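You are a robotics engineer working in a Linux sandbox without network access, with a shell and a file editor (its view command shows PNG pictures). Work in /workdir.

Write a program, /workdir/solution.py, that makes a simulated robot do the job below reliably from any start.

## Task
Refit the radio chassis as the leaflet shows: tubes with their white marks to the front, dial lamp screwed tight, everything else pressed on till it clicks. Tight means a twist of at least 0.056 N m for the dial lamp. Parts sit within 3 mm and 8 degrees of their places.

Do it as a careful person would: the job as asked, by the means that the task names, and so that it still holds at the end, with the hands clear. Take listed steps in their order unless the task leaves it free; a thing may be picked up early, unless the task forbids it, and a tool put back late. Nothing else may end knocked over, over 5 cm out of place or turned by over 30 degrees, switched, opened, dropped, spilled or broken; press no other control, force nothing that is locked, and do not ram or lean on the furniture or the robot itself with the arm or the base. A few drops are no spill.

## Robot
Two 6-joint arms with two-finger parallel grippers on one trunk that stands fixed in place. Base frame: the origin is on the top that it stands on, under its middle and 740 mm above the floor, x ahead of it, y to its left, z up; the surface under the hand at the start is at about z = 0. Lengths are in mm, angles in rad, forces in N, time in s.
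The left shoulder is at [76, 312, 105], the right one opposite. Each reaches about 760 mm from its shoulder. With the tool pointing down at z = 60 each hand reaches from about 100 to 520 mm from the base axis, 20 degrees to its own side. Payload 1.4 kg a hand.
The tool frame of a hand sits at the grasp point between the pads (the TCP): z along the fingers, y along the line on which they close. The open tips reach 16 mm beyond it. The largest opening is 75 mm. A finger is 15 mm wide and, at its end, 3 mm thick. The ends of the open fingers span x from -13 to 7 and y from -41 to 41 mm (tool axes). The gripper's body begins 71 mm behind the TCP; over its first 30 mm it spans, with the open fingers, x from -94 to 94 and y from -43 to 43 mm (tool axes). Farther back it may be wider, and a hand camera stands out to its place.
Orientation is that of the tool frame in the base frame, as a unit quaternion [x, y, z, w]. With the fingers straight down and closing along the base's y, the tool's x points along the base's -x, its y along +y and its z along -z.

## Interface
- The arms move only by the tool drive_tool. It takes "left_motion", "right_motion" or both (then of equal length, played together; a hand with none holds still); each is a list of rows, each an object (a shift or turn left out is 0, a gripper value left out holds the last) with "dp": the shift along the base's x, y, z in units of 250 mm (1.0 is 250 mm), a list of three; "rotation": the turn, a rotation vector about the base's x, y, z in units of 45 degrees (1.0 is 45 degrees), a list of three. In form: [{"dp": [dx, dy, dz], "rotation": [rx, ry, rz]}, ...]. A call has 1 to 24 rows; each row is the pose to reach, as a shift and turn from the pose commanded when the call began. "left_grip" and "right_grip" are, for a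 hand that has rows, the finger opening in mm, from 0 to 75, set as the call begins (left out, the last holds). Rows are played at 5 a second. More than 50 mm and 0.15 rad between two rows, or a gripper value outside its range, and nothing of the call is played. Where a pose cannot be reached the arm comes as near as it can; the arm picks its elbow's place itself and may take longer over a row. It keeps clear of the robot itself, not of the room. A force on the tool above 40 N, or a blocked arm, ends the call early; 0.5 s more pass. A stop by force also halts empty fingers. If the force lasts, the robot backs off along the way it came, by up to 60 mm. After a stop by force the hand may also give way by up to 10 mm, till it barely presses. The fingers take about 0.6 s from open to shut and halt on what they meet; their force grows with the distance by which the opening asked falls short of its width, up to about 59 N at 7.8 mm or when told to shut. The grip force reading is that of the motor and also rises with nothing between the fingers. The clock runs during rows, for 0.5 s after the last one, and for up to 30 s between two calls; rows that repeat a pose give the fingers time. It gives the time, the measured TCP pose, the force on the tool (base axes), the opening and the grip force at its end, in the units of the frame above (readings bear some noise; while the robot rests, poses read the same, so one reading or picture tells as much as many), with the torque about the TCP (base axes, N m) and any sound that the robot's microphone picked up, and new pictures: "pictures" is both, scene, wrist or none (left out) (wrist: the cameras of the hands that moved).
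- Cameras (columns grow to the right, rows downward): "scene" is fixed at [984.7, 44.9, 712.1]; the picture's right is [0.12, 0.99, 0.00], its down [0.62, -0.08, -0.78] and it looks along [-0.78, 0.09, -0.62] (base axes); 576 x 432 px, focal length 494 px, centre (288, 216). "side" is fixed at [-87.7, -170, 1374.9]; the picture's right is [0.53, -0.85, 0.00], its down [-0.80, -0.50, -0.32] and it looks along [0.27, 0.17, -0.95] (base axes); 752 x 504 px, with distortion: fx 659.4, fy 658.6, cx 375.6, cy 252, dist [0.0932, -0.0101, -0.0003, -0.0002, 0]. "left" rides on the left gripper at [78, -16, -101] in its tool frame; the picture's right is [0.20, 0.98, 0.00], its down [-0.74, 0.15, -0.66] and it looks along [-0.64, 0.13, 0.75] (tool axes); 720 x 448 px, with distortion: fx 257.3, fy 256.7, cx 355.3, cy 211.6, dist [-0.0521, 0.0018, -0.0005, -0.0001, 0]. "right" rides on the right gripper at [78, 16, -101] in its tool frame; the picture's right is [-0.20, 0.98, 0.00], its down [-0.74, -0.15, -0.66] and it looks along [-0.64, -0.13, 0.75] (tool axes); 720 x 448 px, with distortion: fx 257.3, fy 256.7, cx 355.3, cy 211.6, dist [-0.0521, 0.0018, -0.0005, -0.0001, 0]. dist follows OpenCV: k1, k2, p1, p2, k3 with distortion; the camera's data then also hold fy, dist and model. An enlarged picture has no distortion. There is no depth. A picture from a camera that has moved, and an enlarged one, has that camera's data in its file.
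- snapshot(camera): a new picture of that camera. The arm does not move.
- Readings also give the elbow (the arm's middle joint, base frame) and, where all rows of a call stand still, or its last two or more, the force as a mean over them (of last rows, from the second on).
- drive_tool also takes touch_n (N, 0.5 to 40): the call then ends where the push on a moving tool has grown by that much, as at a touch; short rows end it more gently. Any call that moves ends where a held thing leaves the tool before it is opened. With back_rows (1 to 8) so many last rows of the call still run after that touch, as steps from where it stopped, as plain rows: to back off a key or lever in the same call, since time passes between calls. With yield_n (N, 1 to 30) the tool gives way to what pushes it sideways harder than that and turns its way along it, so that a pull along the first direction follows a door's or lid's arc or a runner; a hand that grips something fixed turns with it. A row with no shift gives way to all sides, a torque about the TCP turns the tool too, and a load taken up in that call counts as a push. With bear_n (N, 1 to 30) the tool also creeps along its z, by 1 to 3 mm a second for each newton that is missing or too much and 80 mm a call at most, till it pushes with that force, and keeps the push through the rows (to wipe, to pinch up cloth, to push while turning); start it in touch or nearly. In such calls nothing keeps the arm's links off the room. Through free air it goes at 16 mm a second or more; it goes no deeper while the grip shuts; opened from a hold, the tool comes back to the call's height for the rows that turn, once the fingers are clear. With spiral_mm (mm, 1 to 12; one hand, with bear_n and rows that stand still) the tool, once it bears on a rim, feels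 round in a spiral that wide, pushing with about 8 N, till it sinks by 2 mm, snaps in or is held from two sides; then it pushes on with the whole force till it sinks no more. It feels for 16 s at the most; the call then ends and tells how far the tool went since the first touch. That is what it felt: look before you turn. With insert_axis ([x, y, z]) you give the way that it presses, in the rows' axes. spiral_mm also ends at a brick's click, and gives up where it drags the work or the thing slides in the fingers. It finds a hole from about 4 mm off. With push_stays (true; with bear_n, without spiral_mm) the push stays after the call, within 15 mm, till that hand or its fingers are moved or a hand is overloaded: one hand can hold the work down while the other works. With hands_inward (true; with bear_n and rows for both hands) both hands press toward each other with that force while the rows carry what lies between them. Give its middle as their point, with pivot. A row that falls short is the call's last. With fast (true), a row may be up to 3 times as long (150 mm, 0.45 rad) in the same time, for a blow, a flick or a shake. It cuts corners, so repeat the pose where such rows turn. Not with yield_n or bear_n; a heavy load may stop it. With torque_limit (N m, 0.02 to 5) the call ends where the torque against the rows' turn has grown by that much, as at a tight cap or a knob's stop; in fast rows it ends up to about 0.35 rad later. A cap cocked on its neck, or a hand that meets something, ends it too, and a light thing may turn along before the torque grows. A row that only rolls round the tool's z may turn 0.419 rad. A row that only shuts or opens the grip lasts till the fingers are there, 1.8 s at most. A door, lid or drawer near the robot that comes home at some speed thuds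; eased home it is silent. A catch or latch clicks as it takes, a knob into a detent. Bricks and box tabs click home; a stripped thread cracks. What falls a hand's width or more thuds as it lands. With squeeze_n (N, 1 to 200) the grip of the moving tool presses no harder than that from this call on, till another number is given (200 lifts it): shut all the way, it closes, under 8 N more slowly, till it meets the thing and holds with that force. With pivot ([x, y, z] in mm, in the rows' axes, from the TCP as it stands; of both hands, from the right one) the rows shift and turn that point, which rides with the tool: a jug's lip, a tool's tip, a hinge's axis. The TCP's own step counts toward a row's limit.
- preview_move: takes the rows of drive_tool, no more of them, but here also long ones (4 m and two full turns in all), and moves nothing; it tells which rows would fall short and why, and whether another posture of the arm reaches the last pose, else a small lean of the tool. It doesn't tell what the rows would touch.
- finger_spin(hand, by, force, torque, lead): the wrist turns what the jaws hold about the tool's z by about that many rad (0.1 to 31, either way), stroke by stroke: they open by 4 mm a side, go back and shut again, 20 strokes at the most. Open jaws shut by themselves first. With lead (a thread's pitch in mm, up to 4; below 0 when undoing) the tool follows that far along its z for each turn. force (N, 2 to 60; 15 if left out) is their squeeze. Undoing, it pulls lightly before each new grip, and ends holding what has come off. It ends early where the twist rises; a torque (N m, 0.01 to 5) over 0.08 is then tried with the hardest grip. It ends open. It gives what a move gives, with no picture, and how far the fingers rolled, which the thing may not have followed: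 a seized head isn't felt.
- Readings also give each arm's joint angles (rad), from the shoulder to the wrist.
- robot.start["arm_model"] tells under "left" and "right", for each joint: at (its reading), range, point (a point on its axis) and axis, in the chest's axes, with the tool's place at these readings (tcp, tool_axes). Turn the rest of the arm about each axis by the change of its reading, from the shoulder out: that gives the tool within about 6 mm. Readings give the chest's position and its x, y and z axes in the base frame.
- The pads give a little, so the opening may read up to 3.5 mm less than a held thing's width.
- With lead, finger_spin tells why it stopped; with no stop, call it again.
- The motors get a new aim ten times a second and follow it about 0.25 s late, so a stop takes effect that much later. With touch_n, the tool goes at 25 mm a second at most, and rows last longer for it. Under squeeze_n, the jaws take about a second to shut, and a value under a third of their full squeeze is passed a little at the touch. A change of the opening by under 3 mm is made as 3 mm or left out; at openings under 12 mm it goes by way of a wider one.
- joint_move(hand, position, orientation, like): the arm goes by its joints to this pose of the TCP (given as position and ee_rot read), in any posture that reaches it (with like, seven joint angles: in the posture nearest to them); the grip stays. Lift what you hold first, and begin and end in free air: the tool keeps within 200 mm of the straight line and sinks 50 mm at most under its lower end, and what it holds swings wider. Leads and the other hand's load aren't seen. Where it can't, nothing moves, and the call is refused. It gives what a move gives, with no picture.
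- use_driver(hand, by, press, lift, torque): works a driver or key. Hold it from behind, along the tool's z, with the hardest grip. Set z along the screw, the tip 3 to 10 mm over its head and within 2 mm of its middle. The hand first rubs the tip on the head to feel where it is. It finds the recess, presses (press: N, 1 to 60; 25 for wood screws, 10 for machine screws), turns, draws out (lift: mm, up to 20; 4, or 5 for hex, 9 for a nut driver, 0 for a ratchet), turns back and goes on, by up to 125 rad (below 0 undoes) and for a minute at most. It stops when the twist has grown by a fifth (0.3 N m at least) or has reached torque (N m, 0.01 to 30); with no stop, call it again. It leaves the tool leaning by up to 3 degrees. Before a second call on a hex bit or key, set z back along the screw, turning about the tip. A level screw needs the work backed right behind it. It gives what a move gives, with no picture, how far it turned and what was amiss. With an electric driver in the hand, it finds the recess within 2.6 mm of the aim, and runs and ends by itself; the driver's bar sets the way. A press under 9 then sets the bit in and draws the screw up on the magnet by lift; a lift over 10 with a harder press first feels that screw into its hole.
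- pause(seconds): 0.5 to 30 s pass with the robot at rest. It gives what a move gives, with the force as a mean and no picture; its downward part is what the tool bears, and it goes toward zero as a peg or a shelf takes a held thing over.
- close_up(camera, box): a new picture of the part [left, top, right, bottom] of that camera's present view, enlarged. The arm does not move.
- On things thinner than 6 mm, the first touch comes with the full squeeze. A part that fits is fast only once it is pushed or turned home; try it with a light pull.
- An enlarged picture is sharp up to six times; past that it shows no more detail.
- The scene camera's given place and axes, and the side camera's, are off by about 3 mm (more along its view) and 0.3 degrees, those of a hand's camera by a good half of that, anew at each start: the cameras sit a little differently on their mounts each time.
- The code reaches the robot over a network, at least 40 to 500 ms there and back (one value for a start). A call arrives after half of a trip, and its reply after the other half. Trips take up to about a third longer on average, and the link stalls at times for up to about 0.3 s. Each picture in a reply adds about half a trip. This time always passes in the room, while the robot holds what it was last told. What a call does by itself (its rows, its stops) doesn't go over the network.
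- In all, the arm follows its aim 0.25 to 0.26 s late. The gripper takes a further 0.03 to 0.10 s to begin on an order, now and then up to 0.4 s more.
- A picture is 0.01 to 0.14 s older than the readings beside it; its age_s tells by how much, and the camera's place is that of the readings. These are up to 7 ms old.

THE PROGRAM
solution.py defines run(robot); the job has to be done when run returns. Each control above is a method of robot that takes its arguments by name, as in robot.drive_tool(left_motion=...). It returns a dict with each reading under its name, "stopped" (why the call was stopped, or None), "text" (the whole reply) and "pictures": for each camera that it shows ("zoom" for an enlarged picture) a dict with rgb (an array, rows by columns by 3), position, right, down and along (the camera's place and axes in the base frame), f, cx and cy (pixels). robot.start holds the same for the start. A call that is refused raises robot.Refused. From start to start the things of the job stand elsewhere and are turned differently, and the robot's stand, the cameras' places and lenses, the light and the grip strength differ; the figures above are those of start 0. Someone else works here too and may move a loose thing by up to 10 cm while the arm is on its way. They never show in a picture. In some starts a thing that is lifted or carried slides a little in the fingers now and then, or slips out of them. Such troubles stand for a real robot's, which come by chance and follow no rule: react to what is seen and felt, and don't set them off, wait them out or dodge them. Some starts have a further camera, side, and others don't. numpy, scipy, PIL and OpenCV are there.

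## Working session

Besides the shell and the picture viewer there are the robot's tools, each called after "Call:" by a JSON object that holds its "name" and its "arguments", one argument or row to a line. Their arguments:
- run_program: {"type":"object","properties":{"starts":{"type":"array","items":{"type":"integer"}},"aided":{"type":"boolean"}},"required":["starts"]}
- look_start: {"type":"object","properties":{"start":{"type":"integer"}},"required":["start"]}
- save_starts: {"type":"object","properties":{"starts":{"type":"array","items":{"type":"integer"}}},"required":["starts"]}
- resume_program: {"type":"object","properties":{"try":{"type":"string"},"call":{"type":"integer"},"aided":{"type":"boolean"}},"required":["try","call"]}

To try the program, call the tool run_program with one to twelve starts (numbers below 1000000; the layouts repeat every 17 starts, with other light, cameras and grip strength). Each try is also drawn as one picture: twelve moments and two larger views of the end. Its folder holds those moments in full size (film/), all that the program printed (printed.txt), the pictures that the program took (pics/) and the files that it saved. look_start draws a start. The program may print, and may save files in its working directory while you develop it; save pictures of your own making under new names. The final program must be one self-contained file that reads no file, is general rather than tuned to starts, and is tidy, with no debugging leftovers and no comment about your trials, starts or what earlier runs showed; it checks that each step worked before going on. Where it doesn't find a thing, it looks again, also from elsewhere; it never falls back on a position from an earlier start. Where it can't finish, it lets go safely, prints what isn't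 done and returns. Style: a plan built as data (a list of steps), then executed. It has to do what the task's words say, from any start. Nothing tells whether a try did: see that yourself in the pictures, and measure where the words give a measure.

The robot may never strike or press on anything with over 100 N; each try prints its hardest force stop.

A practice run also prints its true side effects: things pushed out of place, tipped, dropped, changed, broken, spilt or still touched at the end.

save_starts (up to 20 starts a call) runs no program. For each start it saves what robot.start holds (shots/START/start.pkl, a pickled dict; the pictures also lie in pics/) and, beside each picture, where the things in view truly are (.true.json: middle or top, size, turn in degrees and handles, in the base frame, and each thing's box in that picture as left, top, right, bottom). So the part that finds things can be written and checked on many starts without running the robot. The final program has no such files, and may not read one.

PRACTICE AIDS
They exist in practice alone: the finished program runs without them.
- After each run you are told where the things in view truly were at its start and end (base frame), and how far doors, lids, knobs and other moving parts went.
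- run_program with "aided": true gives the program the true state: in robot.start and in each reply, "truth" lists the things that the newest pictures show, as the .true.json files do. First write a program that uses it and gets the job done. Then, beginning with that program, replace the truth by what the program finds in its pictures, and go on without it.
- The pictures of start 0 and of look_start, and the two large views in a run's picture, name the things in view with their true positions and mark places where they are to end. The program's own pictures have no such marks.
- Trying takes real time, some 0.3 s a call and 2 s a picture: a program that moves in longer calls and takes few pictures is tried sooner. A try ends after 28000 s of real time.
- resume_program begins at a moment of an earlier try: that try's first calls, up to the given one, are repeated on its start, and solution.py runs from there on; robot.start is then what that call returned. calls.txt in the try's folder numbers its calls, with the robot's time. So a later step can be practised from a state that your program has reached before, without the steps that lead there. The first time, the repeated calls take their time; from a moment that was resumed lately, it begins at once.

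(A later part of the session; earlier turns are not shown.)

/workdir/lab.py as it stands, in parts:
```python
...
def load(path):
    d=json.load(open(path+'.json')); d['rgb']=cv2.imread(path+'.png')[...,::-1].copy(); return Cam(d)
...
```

Call:
{"name": "run_program", "arguments": {
  "starts": [2,5,7,14],
  "aided": true
}}

```text
start 2: the program ran to its end; ended at 1996 s after 1242 calls; force stops 1, the hardest at 40 N; side effects: none; picture: runs/016_start2/film.png
truly, at the start (base frame, mm): radio chassis middle [367.0, 138.0, 57.0], turned -91.0 degrees; large glass tube middle [439.0, 506.0, 67.0], turned -91.0 degrees; small glass tube middle [437.0, 441.0, 53.0], turned -71.0 degrees; small glass tube middle [436.0, 376.0, 53.0], turned -106.0 degrees; black metal tube middle [364.0, 508.0, 44.0], turned -116.0 degrees; black metal tube middle [362.0, 443.0, 44.0], turned -81.0 degrees; silver tube shield middle [375.0, -220.0, 29.0], turned 108.0 degrees; silver tube shield middle [450.0, -273.0, 28.0], turned 150.0 degrees; copper coil cover middle [425.0, -94.0, 27.0], turned 126.0 degrees; copper coil cover middle [225.0, -81.0, 27.0], turned 69.0 degrees; cream knob middle [273.0, -274.0, 19.0], turned 101.0 degrees; cream knob middle [170.0, -181.0, 10.0], turned 56.0 degrees; cream knob middle [237.0, -208.0, 19.0], turned 177.0 degrees; dial lamp middle [287.0, 420.0, 33.0], turned -91.0 degrees; brown felt board middle [355.0, 138.0, 13.0], turned -91.0 degrees; radio leaflet middle [618.0, 159.0, 133.0], turned -93.0 degrees
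truly, at the end (base frame, mm): radio chassis middle [366.0, 139.0, 57.0], turned -91.0 degrees; large glass tube middle [422.0, 210.0, 106.0], turned -91.0 degrees; small glass tube middle [424.0, 150.0, 92.0], turned -91.0 degrees; small glass tube middle [354.0, 14.0, 91.0], turned -91.0 degrees; black metal tube middle [421.0, 40.0, 82.0], turned -91.0 degrees; black metal tube middle [345.0, 280.0, 82.0], turned -91.0 degrees; silver tube shield middle [355.0, 14.0, 94.0], turned 71.0 degrees; silver tube shield middle [424.0, 149.0, 95.0], turned -168.0 degrees; copper coil cover middle [420.0, -14.0, 80.0], turned 161.0 degrees; copper coil cover middle [423.0, 94.0, 80.0], turned -151.0 degrees; cream knob middle [273.0, -273.0, 19.0], turned 101.0 degrees; cream knob middle [171.0, 239.0, 10.0], turned 18.0 degrees; cream knob middle [237.0, -207.0, 19.0], turned 177.0 degrees; dial lamp middle [356.0, 224.0, 75.0], turned 88.0 degrees; brown felt board middle [355.0, 139.0, 13.0], turned -91.0 degrees
15 setbacks | Not done: press on knob 3 of 3. | real 3461 cpu 144

start 5: the program ran to its end; ended at 164 s after 81 calls; force stops 0; side effects: none; picture: runs/016_start5/film.png
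truly, at the start (base frame, mm): radio chassis middle [354.0, 40.0, 57.0], turned -93.0 degrees; large glass tube middle [436.0, 407.0, 67.0], turned -93.0 degrees; small glass tube middle [433.0, 342.0, 53.0], turned -73.0 degrees; small glass tube middle [429.0, 277.0, 53.0], turned -108.0 degrees; black metal tube middle [361.0, 410.0, 44.0], turned -118.0 degrees; black metal tube middle [358.0, 346.0, 44.0], turned -83.0 degrees; silver tube shield middle [443.0, -264.0, 29.0], turned -167.0 degrees; silver tube shield middle [438.0, -348.0, 28.0], turned -115.0 degrees; copper coil cover middle [331.0, -340.0, 27.0], turned -164.0 degrees; copper coil cover middle [336.0, -208.0, 27.0], turned 143.0 degrees; cream knob middle [231.0, -178.0, 19.0], turned -126.0 degrees; cream knob middle [217.0, -257.0, 19.0], turned -159.0 degrees; cream knob middle [205.0, -380.0, 17.0], turned 153.0 degrees; dial lamp middle [282.0, 324.0, 33.0], turned -93.0 degrees; brown felt board middle [342.0, 41.0, 13.0], turned -93.0 degrees; radio leaflet middle [621.0, 7.0, 133.0], turned -92.0 degrees
truly, at the end (base frame, mm): radio chassis middle [354.0, 40.0, 57.0], turned -93.0 degrees; large glass tube middle [436.0, 407.0, 67.0], turned -93.0 degrees; small glass tube middle [433.0, 342.0, 53.0], turned -73.0 degrees; small glass tube middle [429.0, 277.0, 53.0], turned -108.0 degrees; black metal tube middle [361.0, 410.0, 44.0], turned -118.0 degrees; black metal tube middle [358.0, 346.0, 44.0], turned -83.0 degrees; silver tube shield middle [443.0, -264.0, 29.0], turned -167.0 degrees; silver tube shield middle [438.0, -348.0, 28.0], turned -115.0 degrees; copper coil cover middle [331.0, -340.0, 27.0], turned -164.0 degrees; copper coil cover middle [336.0,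 -208.0, 27.0], turned 143.0 degrees; cream knob middle [231.0, -178.0, 19.0], turned -126.0 degrees; cream knob middle [217.0, -257.0, 19.0], turned -159.0 degrees; cream knob middle [205.0, -380.0, 17.0], turned 153.0 degrees; dial lamp middle [297.0, 150.0, 57.0], turned -13.0 degrees
6 setbacks | Not done: press on knob 3 of 3. | real 257 cpu 35

start 7: the program ran to its end; ended at 1861 s after 786 calls; force stops 1, the hardest at 40 N; side effects: rd can1 on the floor; picture: runs/016_start7/film.png
truly, at the start (base frame, mm): radio chassis middle [355.0, 34.0, 57.0], turned -91.0 degrees; large glass tube middle [424.0, 402.0, 67.0], turned -91.0 degrees; small glass tube middle [423.0, 337.0, 53.0], turned -71.0 degrees; small glass tube middle [422.0, 272.0, 53.0], turned -106.0 degrees; black metal tube middle [349.0, 404.0, 44.0], turned -116.0 degrees; black metal tube middle [348.0, 339.0, 44.0], turned -81.0 degrees; silver tube shield middle [386.0, -379.0, 28.0], turned 2.0 degrees; silver tube shield middle [453.0, -299.0, 29.0], turned 50.0 degrees; copper coil cover middle [345.0, -209.0, 27.0], turned 113.0 degrees; copper coil cover middle [203.0, -396.0, 24.0], turned -138.0 degrees; cream knob middle [349.0, -307.0, 19.0], turned 101.0 degrees; cream knob middle [199.0, -263.0, 16.0], turned -11.0 degrees; cream knob middle [261.0, -330.0, 19.0], turned -91.0 degrees; dial lamp middle [273.0, 315.0, 33.0], turned -91.0 degrees; brown felt board middle [343.0, 34.0, 13.0], turned -91.0 degrees; radio leaflet middle [620.0, -21.0, 133.0], turned -91.0 degrees
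truly, at the end (base frame, mm): radio chassis middle [355.0, 33.0, 57.0], turned -91.0 degrees; large glass tube middle [414.0, 104.0, 105.0], turned -91.0 degrees; small glass tube middle [413.0, 44.0, 91.0], turned -91.0 degrees; small glass tube middle [345.0, -91.0, 91.0], turned -91.0 degrees; black metal tube middle [411.0, -66.0, 82.0], turned -91.0 degrees; black metal tube middle [333.0, 174.0, 82.0], turned -91.0 degrees; silver tube shield middle [386.0, -379.0, 28.0], turned 2.0 degrees; silver tube shield middle [453.0, -299.0, 29.0], turned 50.0 degrees; copper coil cover middle [412.0, -12.0, 80.0], turned -42.0 degrees; copper coil cover middle [358.0, -780.0, -722.0], turned -2.0 degrees; cream knob middle [349.0, -307.0, 19.0], turned 101.0 degrees; cream knob middle [199.0, -263.0, 16.0], turned -12.0 degrees; cream knob middle [261.0, -330.0, 19.0], turned -91.0 degrees; dial lamp middle [345.0, 119.0, 75.0], turned 138.0 degrees
7 setbacks | Not done: press on knob 3 of 3. | real 2464 cpu 159

start 14: the program ran to its end; ended at 841 s after 372 calls; force stops 0; side effects: none; picture: runs/016_start14/film.png
truly, at the start (base frame, mm): radio chassis middle [352.0, 180.0, 57.0], turned -90.0 degrees; large glass tube middle [415.0, 550.0, 67.0], turned -90.0 degrees; small glass tube middle [415.0, 485.0, 53.0], turned -70.0 degrees; small glass tube middle [415.0, 420.0, 53.0], turned -105.0 degrees; black metal tube middle [340.0, 550.0, 44.0], turned -115.0 degrees; black metal tube middle [340.0, 485.0, 44.0], turned -80.0 degrees; silver tube shield middle [375.0, -251.0, 27.0], turned -40.0 degrees; silver tube shield middle [300.0, -137.0, 29.0], turned 150.0 degrees; copper coil cover middle [398.0, -132.0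, 27.0], turned 134.0 degrees; copper coil cover middle [455.0, -192.0, 27.0], turned 59.0 degrees; cream knob middle [211.0, 150.0, 19.0], turned -11.0 degrees; cream knob middle [131.0, -120.0, 10.0], turned 154.0 degrees; cream knob middle [265.0, -185.0, 19.0], turned -90.0 degrees; dial lamp middle [265.0, 460.0, 33.0], turned -90.0 degrees; brown felt board middle [340.0, 180.0, 13.0], turned -90.0 degrees; radio leaflet middle [611.0, 233.0, 133.0], turned -90.0 degrees
truly, at the end (base frame, mm): radio chassis middle [352.0, 180.0, 57.0], turned -90.0 degrees; large glass tube middle [415.0, 550.0, 67.0], turned -90.0 degrees; small glass tube middle [344.0, 55.0, 91.0], turned -90.0 degrees; small glass tube middle [56.0, 26.0, 16.0], turned -139.0 degrees; black metal tube middle [409.0, 82.0, 82.0], turned -90.0 degrees; black metal tube middle [327.0, 320.0, 82.0], turned -90.0 degrees; silver tube shield middle [375.0, -252.0, 27.0], turned -40.0 degrees; silver tube shield middle [300.0, -137.0, 29.0], turned 150.0 degrees; copper coil cover middle [398.0, -132.0, 27.0], turned 134.0 degrees; copper coil cover middle [455.0, -192.0, 27.0], turned 59.0 degrees; cream knob middle [211.0, 150.0, 19.0], turned -11.0 degrees; cream knob middle [131.0, -120.0, 10.0], turned 154.0 degrees; cream knob middle [265.0, -185.0, 19.0], turned -90.0 degrees; dial lamp middle [340.0, 265.0, 75.0], turned -89.0 degrees; brown felt board middle [340.0, 180.0, 13.0], turned -90.0 degrees
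6 setbacks | Not done: press on knob 3 of 3. | real 1252 cpu 121
```

```bash
cd /workdir && cut -c1-200 runs/016_start5/log.txt | tail -n +1 | head -130
```

```text
   6   19   look l q0.73 n592 ch q0.75 n395 [-0.4 -7.1  6. ] [-2.9 -1.6  0.8]
   8   22   look l q0.71 n545 ch q0.69 n477 [-1.6  0.7 -3.2] [ 0.9 -0.1  0. ]
   8   22 recal [-0.1  0.5  0. ] [ 0.  0. -0.] chassis in board [11.9  0.6  0. ] [0. 0. 0.]
  10   25   look l q0.75 n692 ch q0.72 n313 [-3.9 -0.3  1.4] [ 0.6  0.2 -0.3]
  12   27   look l q0.71 n586 ch q0.71 n229 [0.  0.5 1.4] [ 0.3 -0.4  0.1]
  14   30   look l q0.72 n561 ch q0.76 n274 [ 0.2  0.3 -0.7] [-0.3  0.2 -0.1]
  14   30 recal [0.1 0.5 0. ] [0.  0.  0.1] chassis in board [11.8  0.1  0. ] [ 0.  0. -0.]
  17   38   look r q0.77 n703 ch q0.78 n572 [-3.7 -4.   5.5] [-0.3 -1.2 -1. ]
  19   41   look r q0.75 n604 ch q0.75 n504 [-0.2  0.5 -1.7] [ 0.1 -0.6 -0.1]
  19   41 recal [-0.2  0.4  0. ] [ 0.   0.  -0.1] chassis in board [12.  -0.3  0. ] [0. 0. 0.]
  21   47   look r q0.70 n179 ch q0.82 n73 [ 0.1 -2.   0.1] [-0.1  0.6  0.3]
  23   50   look r q0.67 n152 ch q0.81 n40 [-0.7 -0.2  0.3] [ 0.1 -0.4  0. ]
  26   57   look r q0.73 n614 ch q0.72 n441 [-0.   0.1  0.7] [-0.1  0.1 -0.3]
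  29   66   look r q0.77 n456 ch q0.76 n366 [ 0.1  1.5 -0. ] [0.1 0.  0.3]
  29   66 recal [-0.  -0.1  0. ] [0. 0. 0.] chassis in board [12.  -0.2  0. ] [0. 0. 0.]
  29   66   found cover@[ 328. -346.   28.] lean 90 T[-0. -0. -1.] z27 tilt 90 yaw -74.0
  29   66   found cover@[ 333. -216.   27.] lean 89 T[ 0.  1. -0.] z27 tilt 90 yaw 233.0
  29   66   found shield@[ 435. -355.   29.] lean 90 T[ 0.  0. -1.] z28 tilt 90 yaw -25.0
  29   66   found shield@[ 439. -271.   30.] lean 89 T[ 1. -0. -1.] z29 tilt 90 yaw -77.0
  29   66   found large@[434. 400.  67.] lean 0 T[-1.  1. -0.] z67 tilt 0 yaw -3.0
  29   66   found small@[430. 335.  54.] lean 0 T[ 0.  1. -1.] z53 tilt 0 yaw 17.0
  29   66   found small@[426. 270.  54.] lean 0 T[-0.  1. -1.] z53 tilt 0 yaw -18.0
  29   66   found black@[358. 404.  44.] lean 0 T[-0. -0.  0.] z44 tilt 0 yaw -28.0
  29   66   found black@[355. 339.  44.] lean 0 T[-0.  1.  0.] z44 tilt 0 yaw 7.0
  29   66   found lamp@[279. 318.  33.] lean 0 T[ 1. -0.  0.] z33 tilt 0 yaw -3.0
  29   66   found knob@[ 202. -386.   18.] lean 33 T[ 0. -1. -1.] z17 tilt 33 yaw 243.0
  29   66   found knob@[ 227. -184.   19.] lean 0 T[ 1. -1. -0.] z19 tilt 0 yaw -36.0
  29   66   found knob@[ 215. -261.   16.] lean 166 T[-1. -3.  3.] z19 tilt 0 yaw -69.0
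  29   66   plan lamp@[279. 318.  33.] lean 0  left  h25 pitch   10 -> SEAT [344. 119.  56.] lean 0 cost 0.7  q [  7.  -7.  38. -34. -11. -63.] | [-33.  15.   4. -26.   3.  31.] 0.1s
  33   92   look l q0.79 n256 ch q0.79 n47 [ 1.   0.  -0.4] [ 0.3 -0.2 -0.2]
  35   95   look l q0.74 n303 ch q0.43 n31 [-0.3 -0.2 -0.3] [-0.2  0.   0. ]
  35   95   again True [0.84, 0.0, 0.0, 0.0, 0.57] lamp@[279. 318.  33.] lean 0 turned 0 T[ 0. -1.  0.] z33 tilt 0 yaw -3.0
  35   95   plan lamp@[279. 318.  33.] lean 0 insp left  h25 pitch   10 -> SEAT [344. 119.  56.] lean 0 cost 0.7  q [  8.  -7.  38. -29. -12. -93.] | [-33.  15.   3. -26.   3.  31.] 0.1s
  35   95 TAKE real 144 cpu 29
  37   98   look l q0.76 n237 ch q0.00 n0 [ 0.3  0.5 -0.2] [-0.   0.1  0.1]
  37   98       fit lamp q0.65 n38 [0.  0.2 0.1] [-0.  0. -0.] T[ 0. -1.  0.] z33 tilt 0 yaw -3.0
  39  100   look l q0.77 n200 ch q0.00 n0 [0.2 0.4 0.7] [ 0.1 -0.   0.1]
  39  100       fit lamp q0.60 n43 [-0.6 -0.3  0.2] [-0.  0.  0.] T[-0. -0.  0.] z33 tilt 0 yaw -6.0
  40  101     grip 0 -> 15.4
  41  101   look l q0.77 n197 ch q0.00 n0 [-0.8 -0.2 -0.1] [-0.1  0.2  0.1]
  41  101       fit lamp q0.80 n10 [-1.1  0.  -0.1] [ 0. -0. -0.] T[-0. -0.  0.] z33 tilt 3 yaw -6.0
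  42  103 DELIVER real 162 cpu 29
  45  110   look l q0.72 n555 ch q0.69 n432 [-0.7 -1.3  0.3] [ 0.1 -0.2 -0.2]
  45  110       SLID [-8.1  0.2 15.2] [ -0.  -20.1   0. ] T[-3.  4. 15.] z119 tilt 2 yaw 189.0
  48  116   look l q0.72 n401 ch q0.69 n294 [-0.4 -0.3  0.3] [-0.  -0.  -0.1]
  48  116       fit lamp q0.62 n31 [-0.   0.2  0. ] [ 0.1  0.  -0. ] T[ 0.  1. 15.] z133 tilt 21 yaw -22.0
  50  118   look l q0.72 n368 ch q0.70 n286 [ 0.5  0.2 -0.6] [-0.  -0.1 -0. ]
  50  118       fit lamp q0.57 n30 [ 0.3  0.2 -0. ] [ 0.1 -0.   0. ] T[ 1.  1. 16.] z107 tilt 21 yaw -22.0
  56  124     hover 67.25 [-0.2 -1.  14.7] [ 0.2 -0.2 -0.7] T[-0.  2. 15.] z107 tilt 21 yaw -23.0
  58  127     press -2 [-1.8 -0.4 -0.9] [ 0.5  0.8 -0.7] F [ 1.8 -0.5  1.9] w 15.4 T[ 0.  1. 16.] z92 tilt 21 yaw -22.0
  59  127   look l q0.70 n328 ch q0.69 n260 [-0.4  0.3  0.5] [-0.1  0.1  0.1]
  59  127       fit lamp q0.49 n30 [ 0.1 -0.2 -0.1] [-0.1 -0.   0. ] T[ 0.  1. 16.] z92 tilt 21 yaw -22.0
  61  130     grip 37 -> 37.4
  63  132   look l q0.74 n440 ch q0.71 n326 [-0.2  0.2 -0.1] [ 0.2 -0.1 -0. ]
  63  132       fit lamp q0.25 n21 [0. 0. 0.] [0. 0. 0.] T[-49.  24. -20.] z57 tilt 84 yaw 77.0
Setback in 'put the dial lamp into its holder': the dial lamp is not where it was.
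  63  132 RECOVER real 218 cpu 30
  64  133     grip 51 -> 51.3
  65  135   plan lamp@[344. 119.  77.] lean 0  left  h25 pitch   10 -> SEAT [344. 119.  56.] lean 0 cost 0.1  q [-33.  16.   4. -26.   5.  45.] | [-33.  16.   4. -27.   3.  31.] 0.1s
  67  138   look l q0.77 n498 ch q0.78 n394 [ 0.  -0.8  0.5] [-0.2 -0.1 -0. ]
  69  140   look l q0.77 n539 ch q0.76 n337 [ 0.6  0.1 -0.1] [0.1 0.1 0.1]
  69  140   again False [0.0, 0.0, 0.0, 0.0, 0.0] lamp@[344. 119.  78.] lean 2 turned 2 T[-50.  24. -21.] z57 tilt 84 yaw 77.0
  69  140   found lamp@[229.  84.  26.] lean 176 T[65. 59. 31.] z57 tilt 84 yaw 77.0
  69  140   plan lamp@[229.  84.  26.] lean 176  left  h25 pitch -140 -> SEAT [344. 119.  56.] lean 0 cost inf  q [-42.  24.  12.  -5.  20. 145.] | [-27. 104. -46.  86.  12.  19.] 2.2s
  71  146   look l q0.76 n745 ch q0.73 n540 [-0.4  0.  -0.4] [-0.   0.1 -0. ]
  73  151   look l q0.69 n271 ch q0.63 n165 [ 1.1  0.1 -0.1] [-0.1 -0.5 -0. ]
  73  151   again True [0.0, 0.0, 0.7, 0.54, 0.0] lamp@[225.  87.  13.] lean 104 turned 76 T[69. 56. 44.] z57 tilt 84 yaw 77.0
  73  151   plan lamp@[225.  87.  13.] lean 104 insp left  h25 pitch -140 -> SEAT [344. 119.  56.] lean 0 cost inf  q [ -29.  102.   66. -288.   29.  -20.] | [-27. 104. -44.  85.  12.  19.] 0.1s
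Setback in 'put the dial lamp into its holder': no grasp.
  73  151 RECOVER real 245 cpu 35
  74  153     grip 75 -> 75.1
  75  154   plan lamp@[225.  87.  13.] lean 104 insp left  h25 pitch -140 -> SEAT [344. 119.  56.] lean 0 cost inf  q [ -29.  102.   66. -288.   29.  -20.] | [-27. 104. -44.  85.  12.  19.] 0.1s
Setback in 'put the dial lamp into its holder': no grasp.
  75  154 RECOVER real 248 cpu 35
  76  155     grip 75 -> 75.1
  77  157   plan lamp@[225.  87.  13.] lean 104 insp left  h25 pitch -140 -> SEAT [344. 119.  56.] lean 0 cost inf  q [ -29.  102.   66. -288.   29.  -20.] | [-27. 104. -44.  85.  12.  19.] 0.1s
Setback in 'put the dial lamp into its holder': no grasp.
  77  157 RECOVER real 251 cpu 35
  78  158     grip 75 -> 75.1
  78  158   plan lamp@[225.  87.  13.] lean 104 insp left  h25 pitch -140 -> SEAT [344. 119.  56.] lean 0 cost inf  q [ -29.  102.   66. -288.   29.  -20.] | [-27. 104. -44.  85.  12.  19.] 0.1s
Setback in 'put the dial lamp into its holder': no grasp.
  78  158 RECOVER real 252 cpu 35
  79  159     grip 75 -> 75.1
  79  159   plan lamp@[225.  87.  13.] lean 104 insp left  h25 pitch -140 -> SEAT [344. 119.  56.] lean 0 cost inf  q [ -29.  102.   66. -288.   29.  -20.] | [-27. 104. -44.  85.  12.  19.] 0.1s
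Setback in 'put the dial lamp into its holder': no grasp.
  79  159 RECOVER real 252 cpu 35
  80  160     grip 75 -> 75.1
Not done: put the dial lamp into its holder.
Not done: screw the dial lamp tight.
Not done: plug in black tube 1 of 2.
Not done: plug in black tube 2 of 2.
Not done: plug in small glass tube 1 of 2.
Not done: plug in small glass tube 2 of 2.
Not done: plug in large glass tube 1 of 1.
Not done: press on coil cover 1 of 2.
Not done: press on coil cover 2 of 2.
Not done: press on tube shield 1 of 2.
Not done: press on tube shield 2 of 2.
Not done: press on knob 1 of 3.
Not done: press on knob 2 of 3.
Not done: press on knob 3 of 3.
real 257 cpu 35
```

```bash
cd /workdir && for s in 2 7 14; do echo "== $s"; grep -E "Setback|FIT |TIGHTEN|SLID|stopped|heard|MISSING" runs/016_start$s/log.txt | cut -c1-170 | awk 'NR<=75'; done
```

```text
== 2
 100  336    [finger_spin] fingers rolled: 1.71 | strokes: 3 | stopped: the twist at the wrist rose to the torque asked for
 105  354    [finger_spin] fingers rolled: 0.0 | strokes: 2 | stopped: the twist at the wrist rose to the torque asked for
 131  387    [drive_tool] heard: snap
 162  430    [drive_tool] heard: snap
 193  474    [drive_tool] heard: snap
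 224  518    [drive_tool] heard: snap
 252  558    [drive_tool] heard: snap
 296  629    [drive_tool] stops so far: 1 | stopped in row 5 (right hand): the arm was blocked; the commanded pose is now the measured one
Setback in 'press on coil cover 1 of 2': stopped in row 5 (right hand): the arm was blocked; the commanded pose is now the measured one.
 350  715    [drive_tool] heard: snap | stops so far: 1
 376  764    [drive_tool] stops so far: 2, the hardest at 40 N | stopped in row 3 (right hand): the force on the tool passed its limit at 40 N (the readings are from afte
Setback in 'press on coil cover 2 of 2': stopped in row 3 (right hand): the force on the tool passed its limit at 40 N (the readings are from after the stop); the command
Setback in 'press on coil cover 2 of 2': the coil cover is not where it was.
 464  904    [drive_tool] heard: snap | stops so far: 2, the hardest at 40 N
 538 1019    [drive_tool] heard: snap | stops so far: 2, the hardest at 40 N
 560 1057       SLID [-0.4  0.4  3.8] [-0.  -3.7  0.1] T[2. 1. 0.] z65 tilt 86 yaw -53.0
 623 1154    [drive_tool] stops so far: 3, the hardest at 40 N | stopped in row 5 (right hand): the arm was blocked; the commanded pose is now the measured one
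Setback in 'press on tube shield 2 of 2': stopped in row 5 (right hand): the arm was blocked; the commanded pose is now the measured one.
 684 1249    [drive_tool] heard: snap | stops so far: 3, the hardest at 40 N
 689 1256    [drive_tool] heard: pop | stops so far: 3, the hardest at 40 N
Setback in 'press on knob 1 of 3': drive_tool was refused: row 1 steps farther than a row can; nothing moved.
 753 1360       SLID [-7.5 -0.2 11.4] [  0.  -33.2  -0. ] T[-3. -3. 11.] z115 tilt 0 yaw -65.0
Setback in 'press on knob 1 of 3': the knob did not go home.
 808 1439       SLID [2.7 0.1 1.5] [-0.   0.4 -0. ] T[-1.  8.  9.] z66 tilt 55 yaw 110.0
Setback in 'press on knob 1 of 3': the knob did not go home.
 962 1642    [drive_tool] heard: snap | stops so far: 3, the hardest at 40 N
Setback in 'press on knob 1 of 3': the knob did not go home.
 983 1674    [drive_tool] heard: pop | stops so far: 3, the hardest at 40 N
Setback in 'press on knob 1 of 3': the knob did not go home.
Setback in 'press on knob 1 of 3': the knob did not go home.
Setback in 'put down what is held and take the hands clear': the knob did not go home.
Setback in 'put down what is held and take the hands clear': the knob did not go home.
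Setback in 'put down what is held and take the hands clear': the knob did not go home.
Setback in 'put down what is held and take the hands clear': the knob did not go home.
1211 1955    [drive_tool] the left forearm leant on something, up to 50 N | hardest press of base, trunk or arm so far: 49 N | stops so far: 4, the hardest at 40 N | stop
Setback in 'put down what is held and take the hands clear': stopped in row 12 (left hand): the arm was blocked (forearm on something outside); the commanded pose is now 
== 7
  28   67   MISSING shield 1
  45  112    [drive_tool] heard: thud, thud
 114  405    [finger_spin] fingers rolled: 1.257 | strokes: 3 | stopped: the twist at the wrist rose to the torque asked for
 122  445    [finger_spin] fingers rolled: 1.606 | strokes: 3 | stopped: the twist at the wrist rose to the torque asked for
 130  472    [finger_spin] fingers rolled: 0.105 | strokes: 2 | stopped: the twist at the wrist rose to the torque asked for
 140  495    [finger_spin] fingers rolled: 0.087 | strokes: 2 | stopped: the twist at the wrist rose to the torque asked for
 175  543    [drive_tool] heard: snap
 177  544       SLID [ 0.6 -0.2  9.7] [ 0.  -9.4 -0. ] T[ 4.  2. 10.] z82 tilt 0 yaw -1.0
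 207  596    [drive_tool] heard: snap
 253  663    [drive_tool] heard: snap
 287  713    [drive_tool] heard: snap | stops so far: 1, the hardest at 40 N | stopped in row 3 (left hand): the force on the tool passed its limit at 40 N (the readings 
Setback in 'plug in small glass tube 2 of 2': stopped in row 3 (left hand): the force on the tool passed its limit at 40 N (the readings are from after the stop); the com
 289  716    [drive_tool] heard: pop | stops so far: 1, the hardest at 40 N
 335  783    [drive_tool] heard: snap | stops so far: 1, the hardest at 40 N
 371  834    [drive_tool] heard: snap | stops so far: 1, the hardest at 40 N
 382  856   MISSING cover 1
 384  860   MISSING cover 1
 386  863   MISSING cover 1
 388  867   MISSING cover 1
 388  867   MISSING cover 1
 390  873   MISSING cover 1
 392  879   MISSING cover 1
 395  886   MISSING cover 1
 398  896   MISSING cover 1
 401  906   MISSING cover 1
 403  910   MISSING cover 1
 403  910   MISSING cover 1
 406  922   MISSING cover 1
 409  933   MISSING cover 1
 411  936   MISSING cover 1
 413  941   MISSING cover 1
 415  947   MISSING cover 1
 417  951   MISSING cover 1
 419  956   MISSING cover 1
 422  964   MISSING cover 1
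 486 1073    [drive_tool] heard: snap | stops so far: 1, the hardest at 40 N
 492 1080   MISSING cover 1
 494 1086   MISSING cover 1
 497 1094   MISSING cover 1
 499 1098   MISSING cover 1
 503 1109   MISSING cover 1
 506 1118   MISSING cover 1
 508 1121   MISSING cover 1
 510 1125   MISSING cover 1
 513 1135   MISSING cover 1
 516 1143   MISSING cover 1
 519 1153   MISSING cover 1
 521 1156   MISSING cover 1
 524 1167   MISSING cover 1
 526 1170   MISSING cover 1
 528 1173   MISSING cover 1
 530 1177   MISSING cover 1
 533 1187   MISSING cover 1
 533 1187   MISSING cover 1
 535 1192   MISSING cover 1
 539 1205   MISSING cover 1
Setback in 'press on coil cover 2 of 2': no coil cover was found to take.
 543 1213   MISSING cover 1
 547 1226   MISSING cover 1
 550 1234   MISSING cover 1
 552 1238   MISSING cover 1
 556 1249   MISSING cover 1
 559 1258   MISSING cover 1
 562 1269   MISSING cover 1
 565 1280   MISSING cover 1
 567 1283   MISSING cover 1
 570 1294   MISSING cover 1
 573 1302   MISSING cover 1
 576 1310   MISSING cover 1
 580 1322   MISSING cover 1
 583 1334   MISSING cover 1
 585 1337   MISSING cover 1
 587 1341   MISSING cover 1
 589 1345   MISSING cover 1
 591 1348   MISSING cover 1
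== 14
 113  312    [finger_spin] fingers rolled: 1.955 | strokes: 4 | stopped: the twist at the wrist rose to the torque asked for
 123  338    [finger_spin] fingers rolled: 0.087 | strokes: 2 | stopped: the twist at the wrist rose to the torque asked for
 154  380    [drive_tool] heard: snap
 189  426    [drive_tool] heard: snap
 223  475    [drive_tool] heard: snap
 233  488   MISSING small 1
 236  498   MISSING small 1
 239  509   MISSING small 1
 242  520   MISSING small 1
 244  524   MISSING small 1
 246  529   MISSING small 1
 248  532   MISSING small 1
 248  532   MISSING small 1
 251  547   MISSING small 1
 254  559   MISSING small 1
 256  562   MISSING small 1
 258  567   MISSING small 1
 261  579   MISSING small 1
 263  584   MISSING small 1
 263  584   MISSING small 1
 266  600   MISSING small 1
 266  600   MISSING small 1
 269  618   MISSING small 1
 272  632   MISSING small 1
 275  644   MISSING small 1
 299  686    [drive_tool] heard: pop
 325  727    [drive_tool] heard: snap
 331  734   MISSING small 1
 333  739   MISSING small 1
 335  743   MISSING small 1
 337  746   MISSING small 1
 339  752   MISSING small 1
 341  757   MISSING small 1
 345  770   MISSING small 1
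 347  775   MISSING small 1
 347  775   MISSING small 1
 349  782   MISSING small 1
 351  787   MISSING small 1
 355  801   MISSING small 1
Setback in 'plug in small glass tube 2 of 2': no grasp.
Setback in 'plug in small glass tube 2 of 2': no grasp.
Setback in 'plug in small glass tube 2 of 2': no grasp.
Setback in 'plug in small glass tube 2 of 2': no grasp.
Setback in 'plug in small glass tube 2 of 2': no grasp.
Setback in 'plug in small glass tube 2 of 2': no grasp.
```

```bash
cd /workdir && awk '$1>=190 && $1<=236' runs/016_start14/log.txt | cut -c1-190; python3 - <<'EOF'
import pickle
L=pickle.load(open('/workdir/runs/016_start14/log.pkl','rb'))
last={}
for e in L:
    T=[(tuple(t['centre']),t['tilt']) for t in e['state'].get('truth',[]) if 'small' in t['name']]
    if 190<e['n']<240: print(e['n'],e['control'],T,e['state'].get('left_position'))
EOF
```

```text
 191  428   look l q0.76 n448 ch q0.76 n418 [ 0.3  1.9 -0.2] [0.2 0.1 0.2]
 191  428       fit black q0.63 n110 [-0.  -0.1  0. ] [ 0.   0.1 -0. ] T[ 0. -0.  1.] z82 tilt 0 yaw 0.0
 193  431     grip 45 -> 44.7
 195  433   look l q0.75 n449 ch q0.74 n417 [-0.4 -0.3  0. ] [ 0.   0.1 -0. ]
 195  433       fit black q0.61 n90 [-0.   0.2  0.7] [-0.1 -0.   0. ] T[ 0. -0.  1.] z82 tilt 0 yaw 0.0
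 195  433   plan small@[420. 481.  54.] lean 0  left  h54 pitch   20 -> SEAT [349.  51.  49.] lean 0 cost 0.1  q [ 25.  25.  -4. -31. -18. -62.] | [-39.  15.   2. -34.  12.  35.] 0.0s
 195  433   plan small@[420. 416.  54.] lean 0  left  h54 pitch   20 -> SEAT [349.  51.  49.] lean 0 cost 0.1  q [ 21.  19.   4. -33.  18.  66.] | [-40.  13.   4. -38.   2.   5.] 0.1s
 197  437   look l q0.77 n322 ch q0.72 n152 [ 1.1 -0.7 -0.3] [-0.1 -0.5 -0.4]
 199  440   look l q0.79 n221 ch q0.66 n32 [-0.8  0.1 -1.1] [-0.   0.2  0.3]
 199  440   again True [0.6, 0.0, 0.0, 0.0, 0.0] small@[420. 481.  54.] lean 0 turned 0 T[ 0.  0. -1.] z53 tilt 0 yaw 20.0
 199  440   mark 19.7 sure 2.10 T[ 0.  0. -1.] z53 tilt 0 yaw 20.0
 199  440   plan small@[420. 416.  54.] lean 0  left  h54 pitch   20 -> SEAT [349.  51.  49.] lean 0 cost 0.1  q [ 21.  19.   4. -32.  18.  66.] | [-40.  14.   3. -37.   2.   5.] 0.1s
 199  440   plan small@[420. 481.  54.] lean 0 insp left  h54 pitch   20 -> SEAT [349.  51.  49.] lean 0 cost 0.1  q [ 28.  21.   2. -42.   7.  24.] | [-42.  15.   2. -35.  -8. -24.] 0.0s
 201  444   look l q0.76 n488 ch q0.73 n306 [-0.1 -0.2  1.1] [-0.1  0.1 -0. ]
 203  447   look l q0.77 n284 ch q0.56 n13 [ 0.2  0.4 -0.9] [0.  0.2 0.1]
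 203  447   again True [0.56, 0.0, 0.0, 0.0, 0.0] small@[420. 416.  54.] lean 0 turned 0 T[-0.  0. -1.] z53 tilt 0 yaw -15.0
 203  447   mark -14.3 sure 1.78 T[-0.  0. -1.] z53 tilt 0 yaw -15.0
 203  447   plan small@[420. 481.  54.] lean 0 insp left  h54 pitch   20 -> SEAT [349.  51.  49.] lean 0 cost 0.1  q [ 28.  21.   3. -42.   7.  24.] | [-42.  14.   2. -35.  -8. -24.] 0.0s
 203  447   plan small@[420. 416.  54.] lean 0 insp left  h54 pitch   20 -> SEAT [349.  51.  49.] lean 0 cost 0.1  q [ 20.  16.   9. -42.  11.  34.] | [-42.  16.   0. -32. -13. -39.] 0.0s
 203  447 TAKE real 753 cpu 39
 205  450   look l q0.75 n295 ch q0.71 n159 [-0.3  0.2  0.7] [ 0.2 -0.1 -0.1]
 205  450       fit small q0.67 n81 [-0.4 -0.1 -0.2] [-0. -0.  0.] T[ 0.  0. -0.] z53 tilt 0 yaw -15.0
 207  452   look l q0.72 n268 ch q0.61 n114 [ 1.2 -0.6  0. ] [ 0.  -0.2 -0.1]
 207  452       fit small q0.65 n85 [ 0.7 -0.2 -1.1] [-0.  -0.1  0. ] T[-0.  0.  1.] z53 tilt 0 yaw -15.0
 209  454   look l q0.73 n258 ch q0.60 n105 [-1.   0.1 -0.5] [-0.1  0.1  0.1]
 209  454       fit small q0.68 n85 [ 0.3 -0.  -0.4] [ 0.  -0.1  0. ] T[-1.  0.  1.] z53 tilt 0 yaw -15.0
 210  456     grip 0 -> 27.2
 211  456   look l q0.73 n261 ch q0.59 n105 [ 0.3 -0.1  0.5] [ 0.  -0.1 -0. ]
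 211  456       fit small q0.72 n48 [ 0.9  0.6 -0.1] [-0. -0. -0.] T[-2.  1.  1.] z53 tilt 0 yaw -15.0
 212  458 DELIVER real 771 cpu 39
 214  462   look l q0.70 n681 ch q0.71 n593 [ 0.7  0.  -0.5] [0.1 0.1 0.1]
 214  462       fit small q0.56 n48 [0.2 0.2 0. ] [ 0.  -0.1 -0. ] T[-1. -0.  2.] z145 tilt 1 yaw -1.0
 216  464   look l q0.71 n556 ch q0.71 n497 [ 0.4 -1.   0.9] [-0.3 -0.1 -0.2]
 216  464       fit small q0.55 n96 [ 0.   0.  -0.1] [ 0.  -0.2 -0. ] T[-1.  0.  1.] z106 tilt 1 yaw -1.0
 219  468     hover 60.5 [-0.1 -0.1 15. ] [ 0.1  0.1 -0.1] T[-2.  1.  2.] z107 tilt 1 yaw -1.0
 221  472     press -6 [ 0.8 -1.   5.3] [ 0.3  0.2 -0.2] F [ 1.8 -1.7  7.7] w 27.2 T[-1.  1.  1.] z97 tilt 1 yaw -1.0
 222  474     press -12 [ 0.9 -2.2  4.3] [-0.1 -0.3 -0.3] F [ 0.1 -1.3 12.8] w 27.2 T[-2.  2.  1.] z96 tilt 0 yaw -1.0
 223  475    [drive_tool] heard: snap
 223  475     press -18 [ 0.4 -2.1  0.6] [-0.2 -0.3 -0.3] F [-0.1 -2.  17.3] w 27.2 T[-1.  2. -0.] z91 tilt 0 yaw -1.0
 225  477   look l q0.71 n489 ch q0.71 n444 [-0.3  0.9 -0.6] [0.2 0.1 0.1]
 225  477       fit small q0.52 n98 [-0.2 -0.1  0. ] [ 0.  0. -0.] T[-1. -0.  1.] z91 tilt 0 yaw -1.0
 227  481     grip 49 -> 49.1
 229  483   look l q0.71 n646 ch q0.72 n563 [-0.3  0.4 -0.1] [0.2 0.1 0.1]
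 229  483       fit small q0.60 n80 [0.1 0.3 3.9] [ 0.1 -0.   0. ] T[-1. -0. -3.] z91 tilt 0 yaw -1.0
 229  483   plan small@[420. 481.  54.] lean 0  left  h62 pitch   20 -> SEAT [349.  51.  49.] lean 0 cost 1.0  q [ 28.  20.   1. -40.   8.  24.] | [-42.  14.   0. -33.  -8. -24.] 0.0s
 229  483   plan small@[349.  52.  94.] lean 0  left  h54 pitch   20 -> SEAT [349.  51.  49.] lean 0 cost 0.1  q [-39.  15.   1. -33.  12.  35.] | [-39.  15.   1. -34.  12.  35.] 0.0s
 231  485   look l q0.72 n598 ch q0.72 n539 [ 0.5 -0.8 -0.1] [-0.1 -0.1 -0.2]
 233  488   look l q0.72 n801 ch q0.70 n517 [0.6 0.4 0.8] [-0.   0.2  0.2]
 233  488   again False [0.51, 0.0, 0.0, 0.0, 0.0] small@[349.  52.  94.] lean 0 turned 0 T[-1. -0. -3.] z91 tilt 0 yaw -1.0
 233  488   MISSING small 1
 236  498   look r q0.76 n294 ch q0.70 n175 [-0.2  0.6 -0.5] [-0.1  0.2 -0.1]
 236  498   MISSING small 1
191 snapshot [((415.0, 485.0, 53.0), 0), ((415.0, 420.0, 53.0), 0)] None
192 drive_tool [((415.0, 485.0, 53.0), 0), ((415.0, 420.0, 53.0), 0)] [409.6, 81.0, 99.7]
193 drive_tool [((415.0, 485.0, 53.0), 0), ((415.0, 420.0, 53.0), 0)] [409.5, 80.7, 99.8]
194 drive_tool [((415.0, 485.0, 53.0), 0), ((415.0, 420.0, 53.0), 0)] [412.3, 80.9, 141.8]
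195 snapshot [((415.0, 485.0, 53.0), 0), ((415.0, 420.0, 53.0), 0)] None
196 drive_tool [((415.0, 485.0, 53.0), 0), ((415.0, 420.0, 53.0), 0)] [379.3, 498.0, 144.1]
197 snapshot [((415.0, 485.0, 53.0), 0), ((415.0, 420.0, 53.0), 0)] None
198 drive_tool [((415.0, 485.0, 53.0), 0), ((415.0, 420.0, 53.0), 0)] [372.8, 447.9, 133.6]
199 snapshot [((415.0, 485.0, 53.0), 0), ((415.0, 420.0, 53.0), 0)] None
200 drive_tool [((415.0, 485.0, 53.0), 0), ((415.0, 420.0, 53.0), 0)] [388.5, 449.2, 142.6]
201 snapshot [((415.0, 485.0, 53.0), 0), ((415.0, 420.0, 53.0), 0)] None
202 drive_tool [((415.0, 485.0, 53.0), 0), ((415.0, 420.0, 53.0), 0)] [359.5, 407.5, 133.1]
203 snapshot [((415.0, 485.0, 53.0), 0), ((415.0, 420.0, 53.0), 0)] None
204 drive_tool [((415.0, 485.0, 53.0), 0), ((415.0, 420.0, 53.0), 0)] [417.7, 422.3, 122.8]
205 snapshot [((415.0, 485.0, 53.0), 0), ((415.0, 420.0, 53.0), 0)] None
206 drive_tool [((415.0, 485.0, 53.0), 0), ((415.0, 420.0, 53.0), 0)] [413.7, 421.3, 65.3]
207 snapshot [((415.0, 485.0, 53.0), 0), ((415.0, 420.0, 53.0), 0)] None
208 drive_tool [((415.0, 485.0, 53.0), 0), ((415.0, 420.0, 53.0), 0)] [417.8, 420.5, 66.3]
209 snapshot [((415.0, 485.0, 53.0), 0), ((415.0, 420.0, 53.0), 0)] None
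210 drive_tool [((415.0, 485.0, 53.0), 0), ((415.0, 421.0, 53.0), 0)] [418.1, 420.4, 66.4]
211 snapshot [((415.0, 485.0, 53.0), 0), ((415.0, 421.0, 53.0), 0)] None
212 drive_tool [((415.0, 485.0, 53.0), 0), ((417.0, 421.0, 107.0), 0)] [419.4, 420.7, 121.2]
213 drive_tool [((415.0, 485.0, 53.0), 0), ((341.0, 55.0, 145.0), 1)] [342.3, 53.9, 160.3]
214 snapshot [((415.0, 485.0, 53.0), 0), ((341.0, 55.0, 145.0), 1)] None
215 drive_tool [((415.0, 485.0, 53.0), 0), ((340.0, 56.0, 107.0), 1)] [341.5, 53.9, 122.4]
216 snapshot [((415.0, 485.0, 53.0), 0), ((341.0, 56.0, 106.0), 1)] None
217 drive_tool [((415.0, 485.0, 53.0), 0), ((342.0, 55.0, 107.0), 1)] [344.3, 54.4, 122.1]
218 drive_tool [((415.0, 485.0, 53.0), 0), ((341.0, 55.0, 107.0), 1)] [343.7, 55.3, 121.8]
219 drive_tool [((415.0, 485.0, 53.0), 0), ((342.0, 56.0, 107.0), 1)] [344.9, 55.4, 121.9]
220 drive_tool [((415.0, 485.0, 53.0), 0), ((343.0, 55.0, 101.0), 1)] [345.4, 54.0, 115.9]
221 drive_tool [((415.0, 485.0, 53.0), 0), ((344.0, 55.0, 97.0), 1)] [345.1, 54.0, 111.4]
222 drive_tool [((415.0, 485.0, 53.0), 0), ((343.0, 55.0, 96.0), 0)] [344.0, 54.2, 109.2]
223 drive_tool [((415.0, 485.0, 53.0), 0), ((343.0, 55.0, 91.0), 0)] [343.5, 54.4, 104.2]
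224 drive_tool [((415.0, 485.0, 53.0), 0), ((343.0, 55.0, 91.0), 0)] [344.5, 53.8, 106.3]
225 snapshot [((415.0, 485.0, 53.0), 0), ((343.0, 55.0, 91.0), 0)] None
226 drive_tool [((415.0, 485.0, 53.0), 0), ((343.0, 55.0, 91.0), 0)] [344.6, 53.9, 106.4]
227 drive_tool [((415.0, 485.0, 53.0), 0), ((343.0, 55.0, 91.0), 0)] [344.6, 53.9, 106.4]
228 drive_tool [((415.0, 485.0, 53.0), 0), ((343.0, 55.0, 91.0), 0)] [347.2, 53.9, 161.5]
229 snapshot [((415.0, 485.0, 53.0), 0), ((343.0, 55.0, 91.0), 0)] None
230 drive_tool [((415.0, 485.0, 53.0), 0), ((343.0, 55.0, 91.0), 0)] [315.9, 82.4, 184.4]
231 snapshot [((415.0, 485.0, 53.0), 0), ((343.0, 55.0, 91.0), 0)] None
232 drive_tool [((415.0, 485.0, 53.0), 0), ((343.0, 55.0, 91.0), 0)] [307.4, 45.4, 184.6]
233 snapshot [((415.0, 485.0, 53.0), 0), ((343.0, 55.0, 91.0), 0)] None
234 drive_tool [((415.0, 485.0, 53.0), 0), ((343.0, 55.0, 91.0), 0)] [181.4, 471.1, 261.0]
235 drive_tool [((415.0, 485.0, 53.0), 0), ((343.0, 55.0, 91.0), 0)] [181.6, 471.0, 260.7]
236 snapshot [((415.0, 485.0, 53.0), 0), ((343.0, 55.0, 91.0), 0)] None
237 drive_tool [((415.0, 485.0, 53.0), 0), ((343.0, 55.0, 91.0), 0)] [181.6, 470.8, 260.4]
238 drive_tool [((415.0, 485.0, 53.0), 0), ((343.0, 55.0, 91.0), 0)] [213.8, 436.9, 158.0]
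239 snapshot [((415.0, 485.0, 53.0), 0), ((343.0, 55.0, 91.0), 0)] None
```

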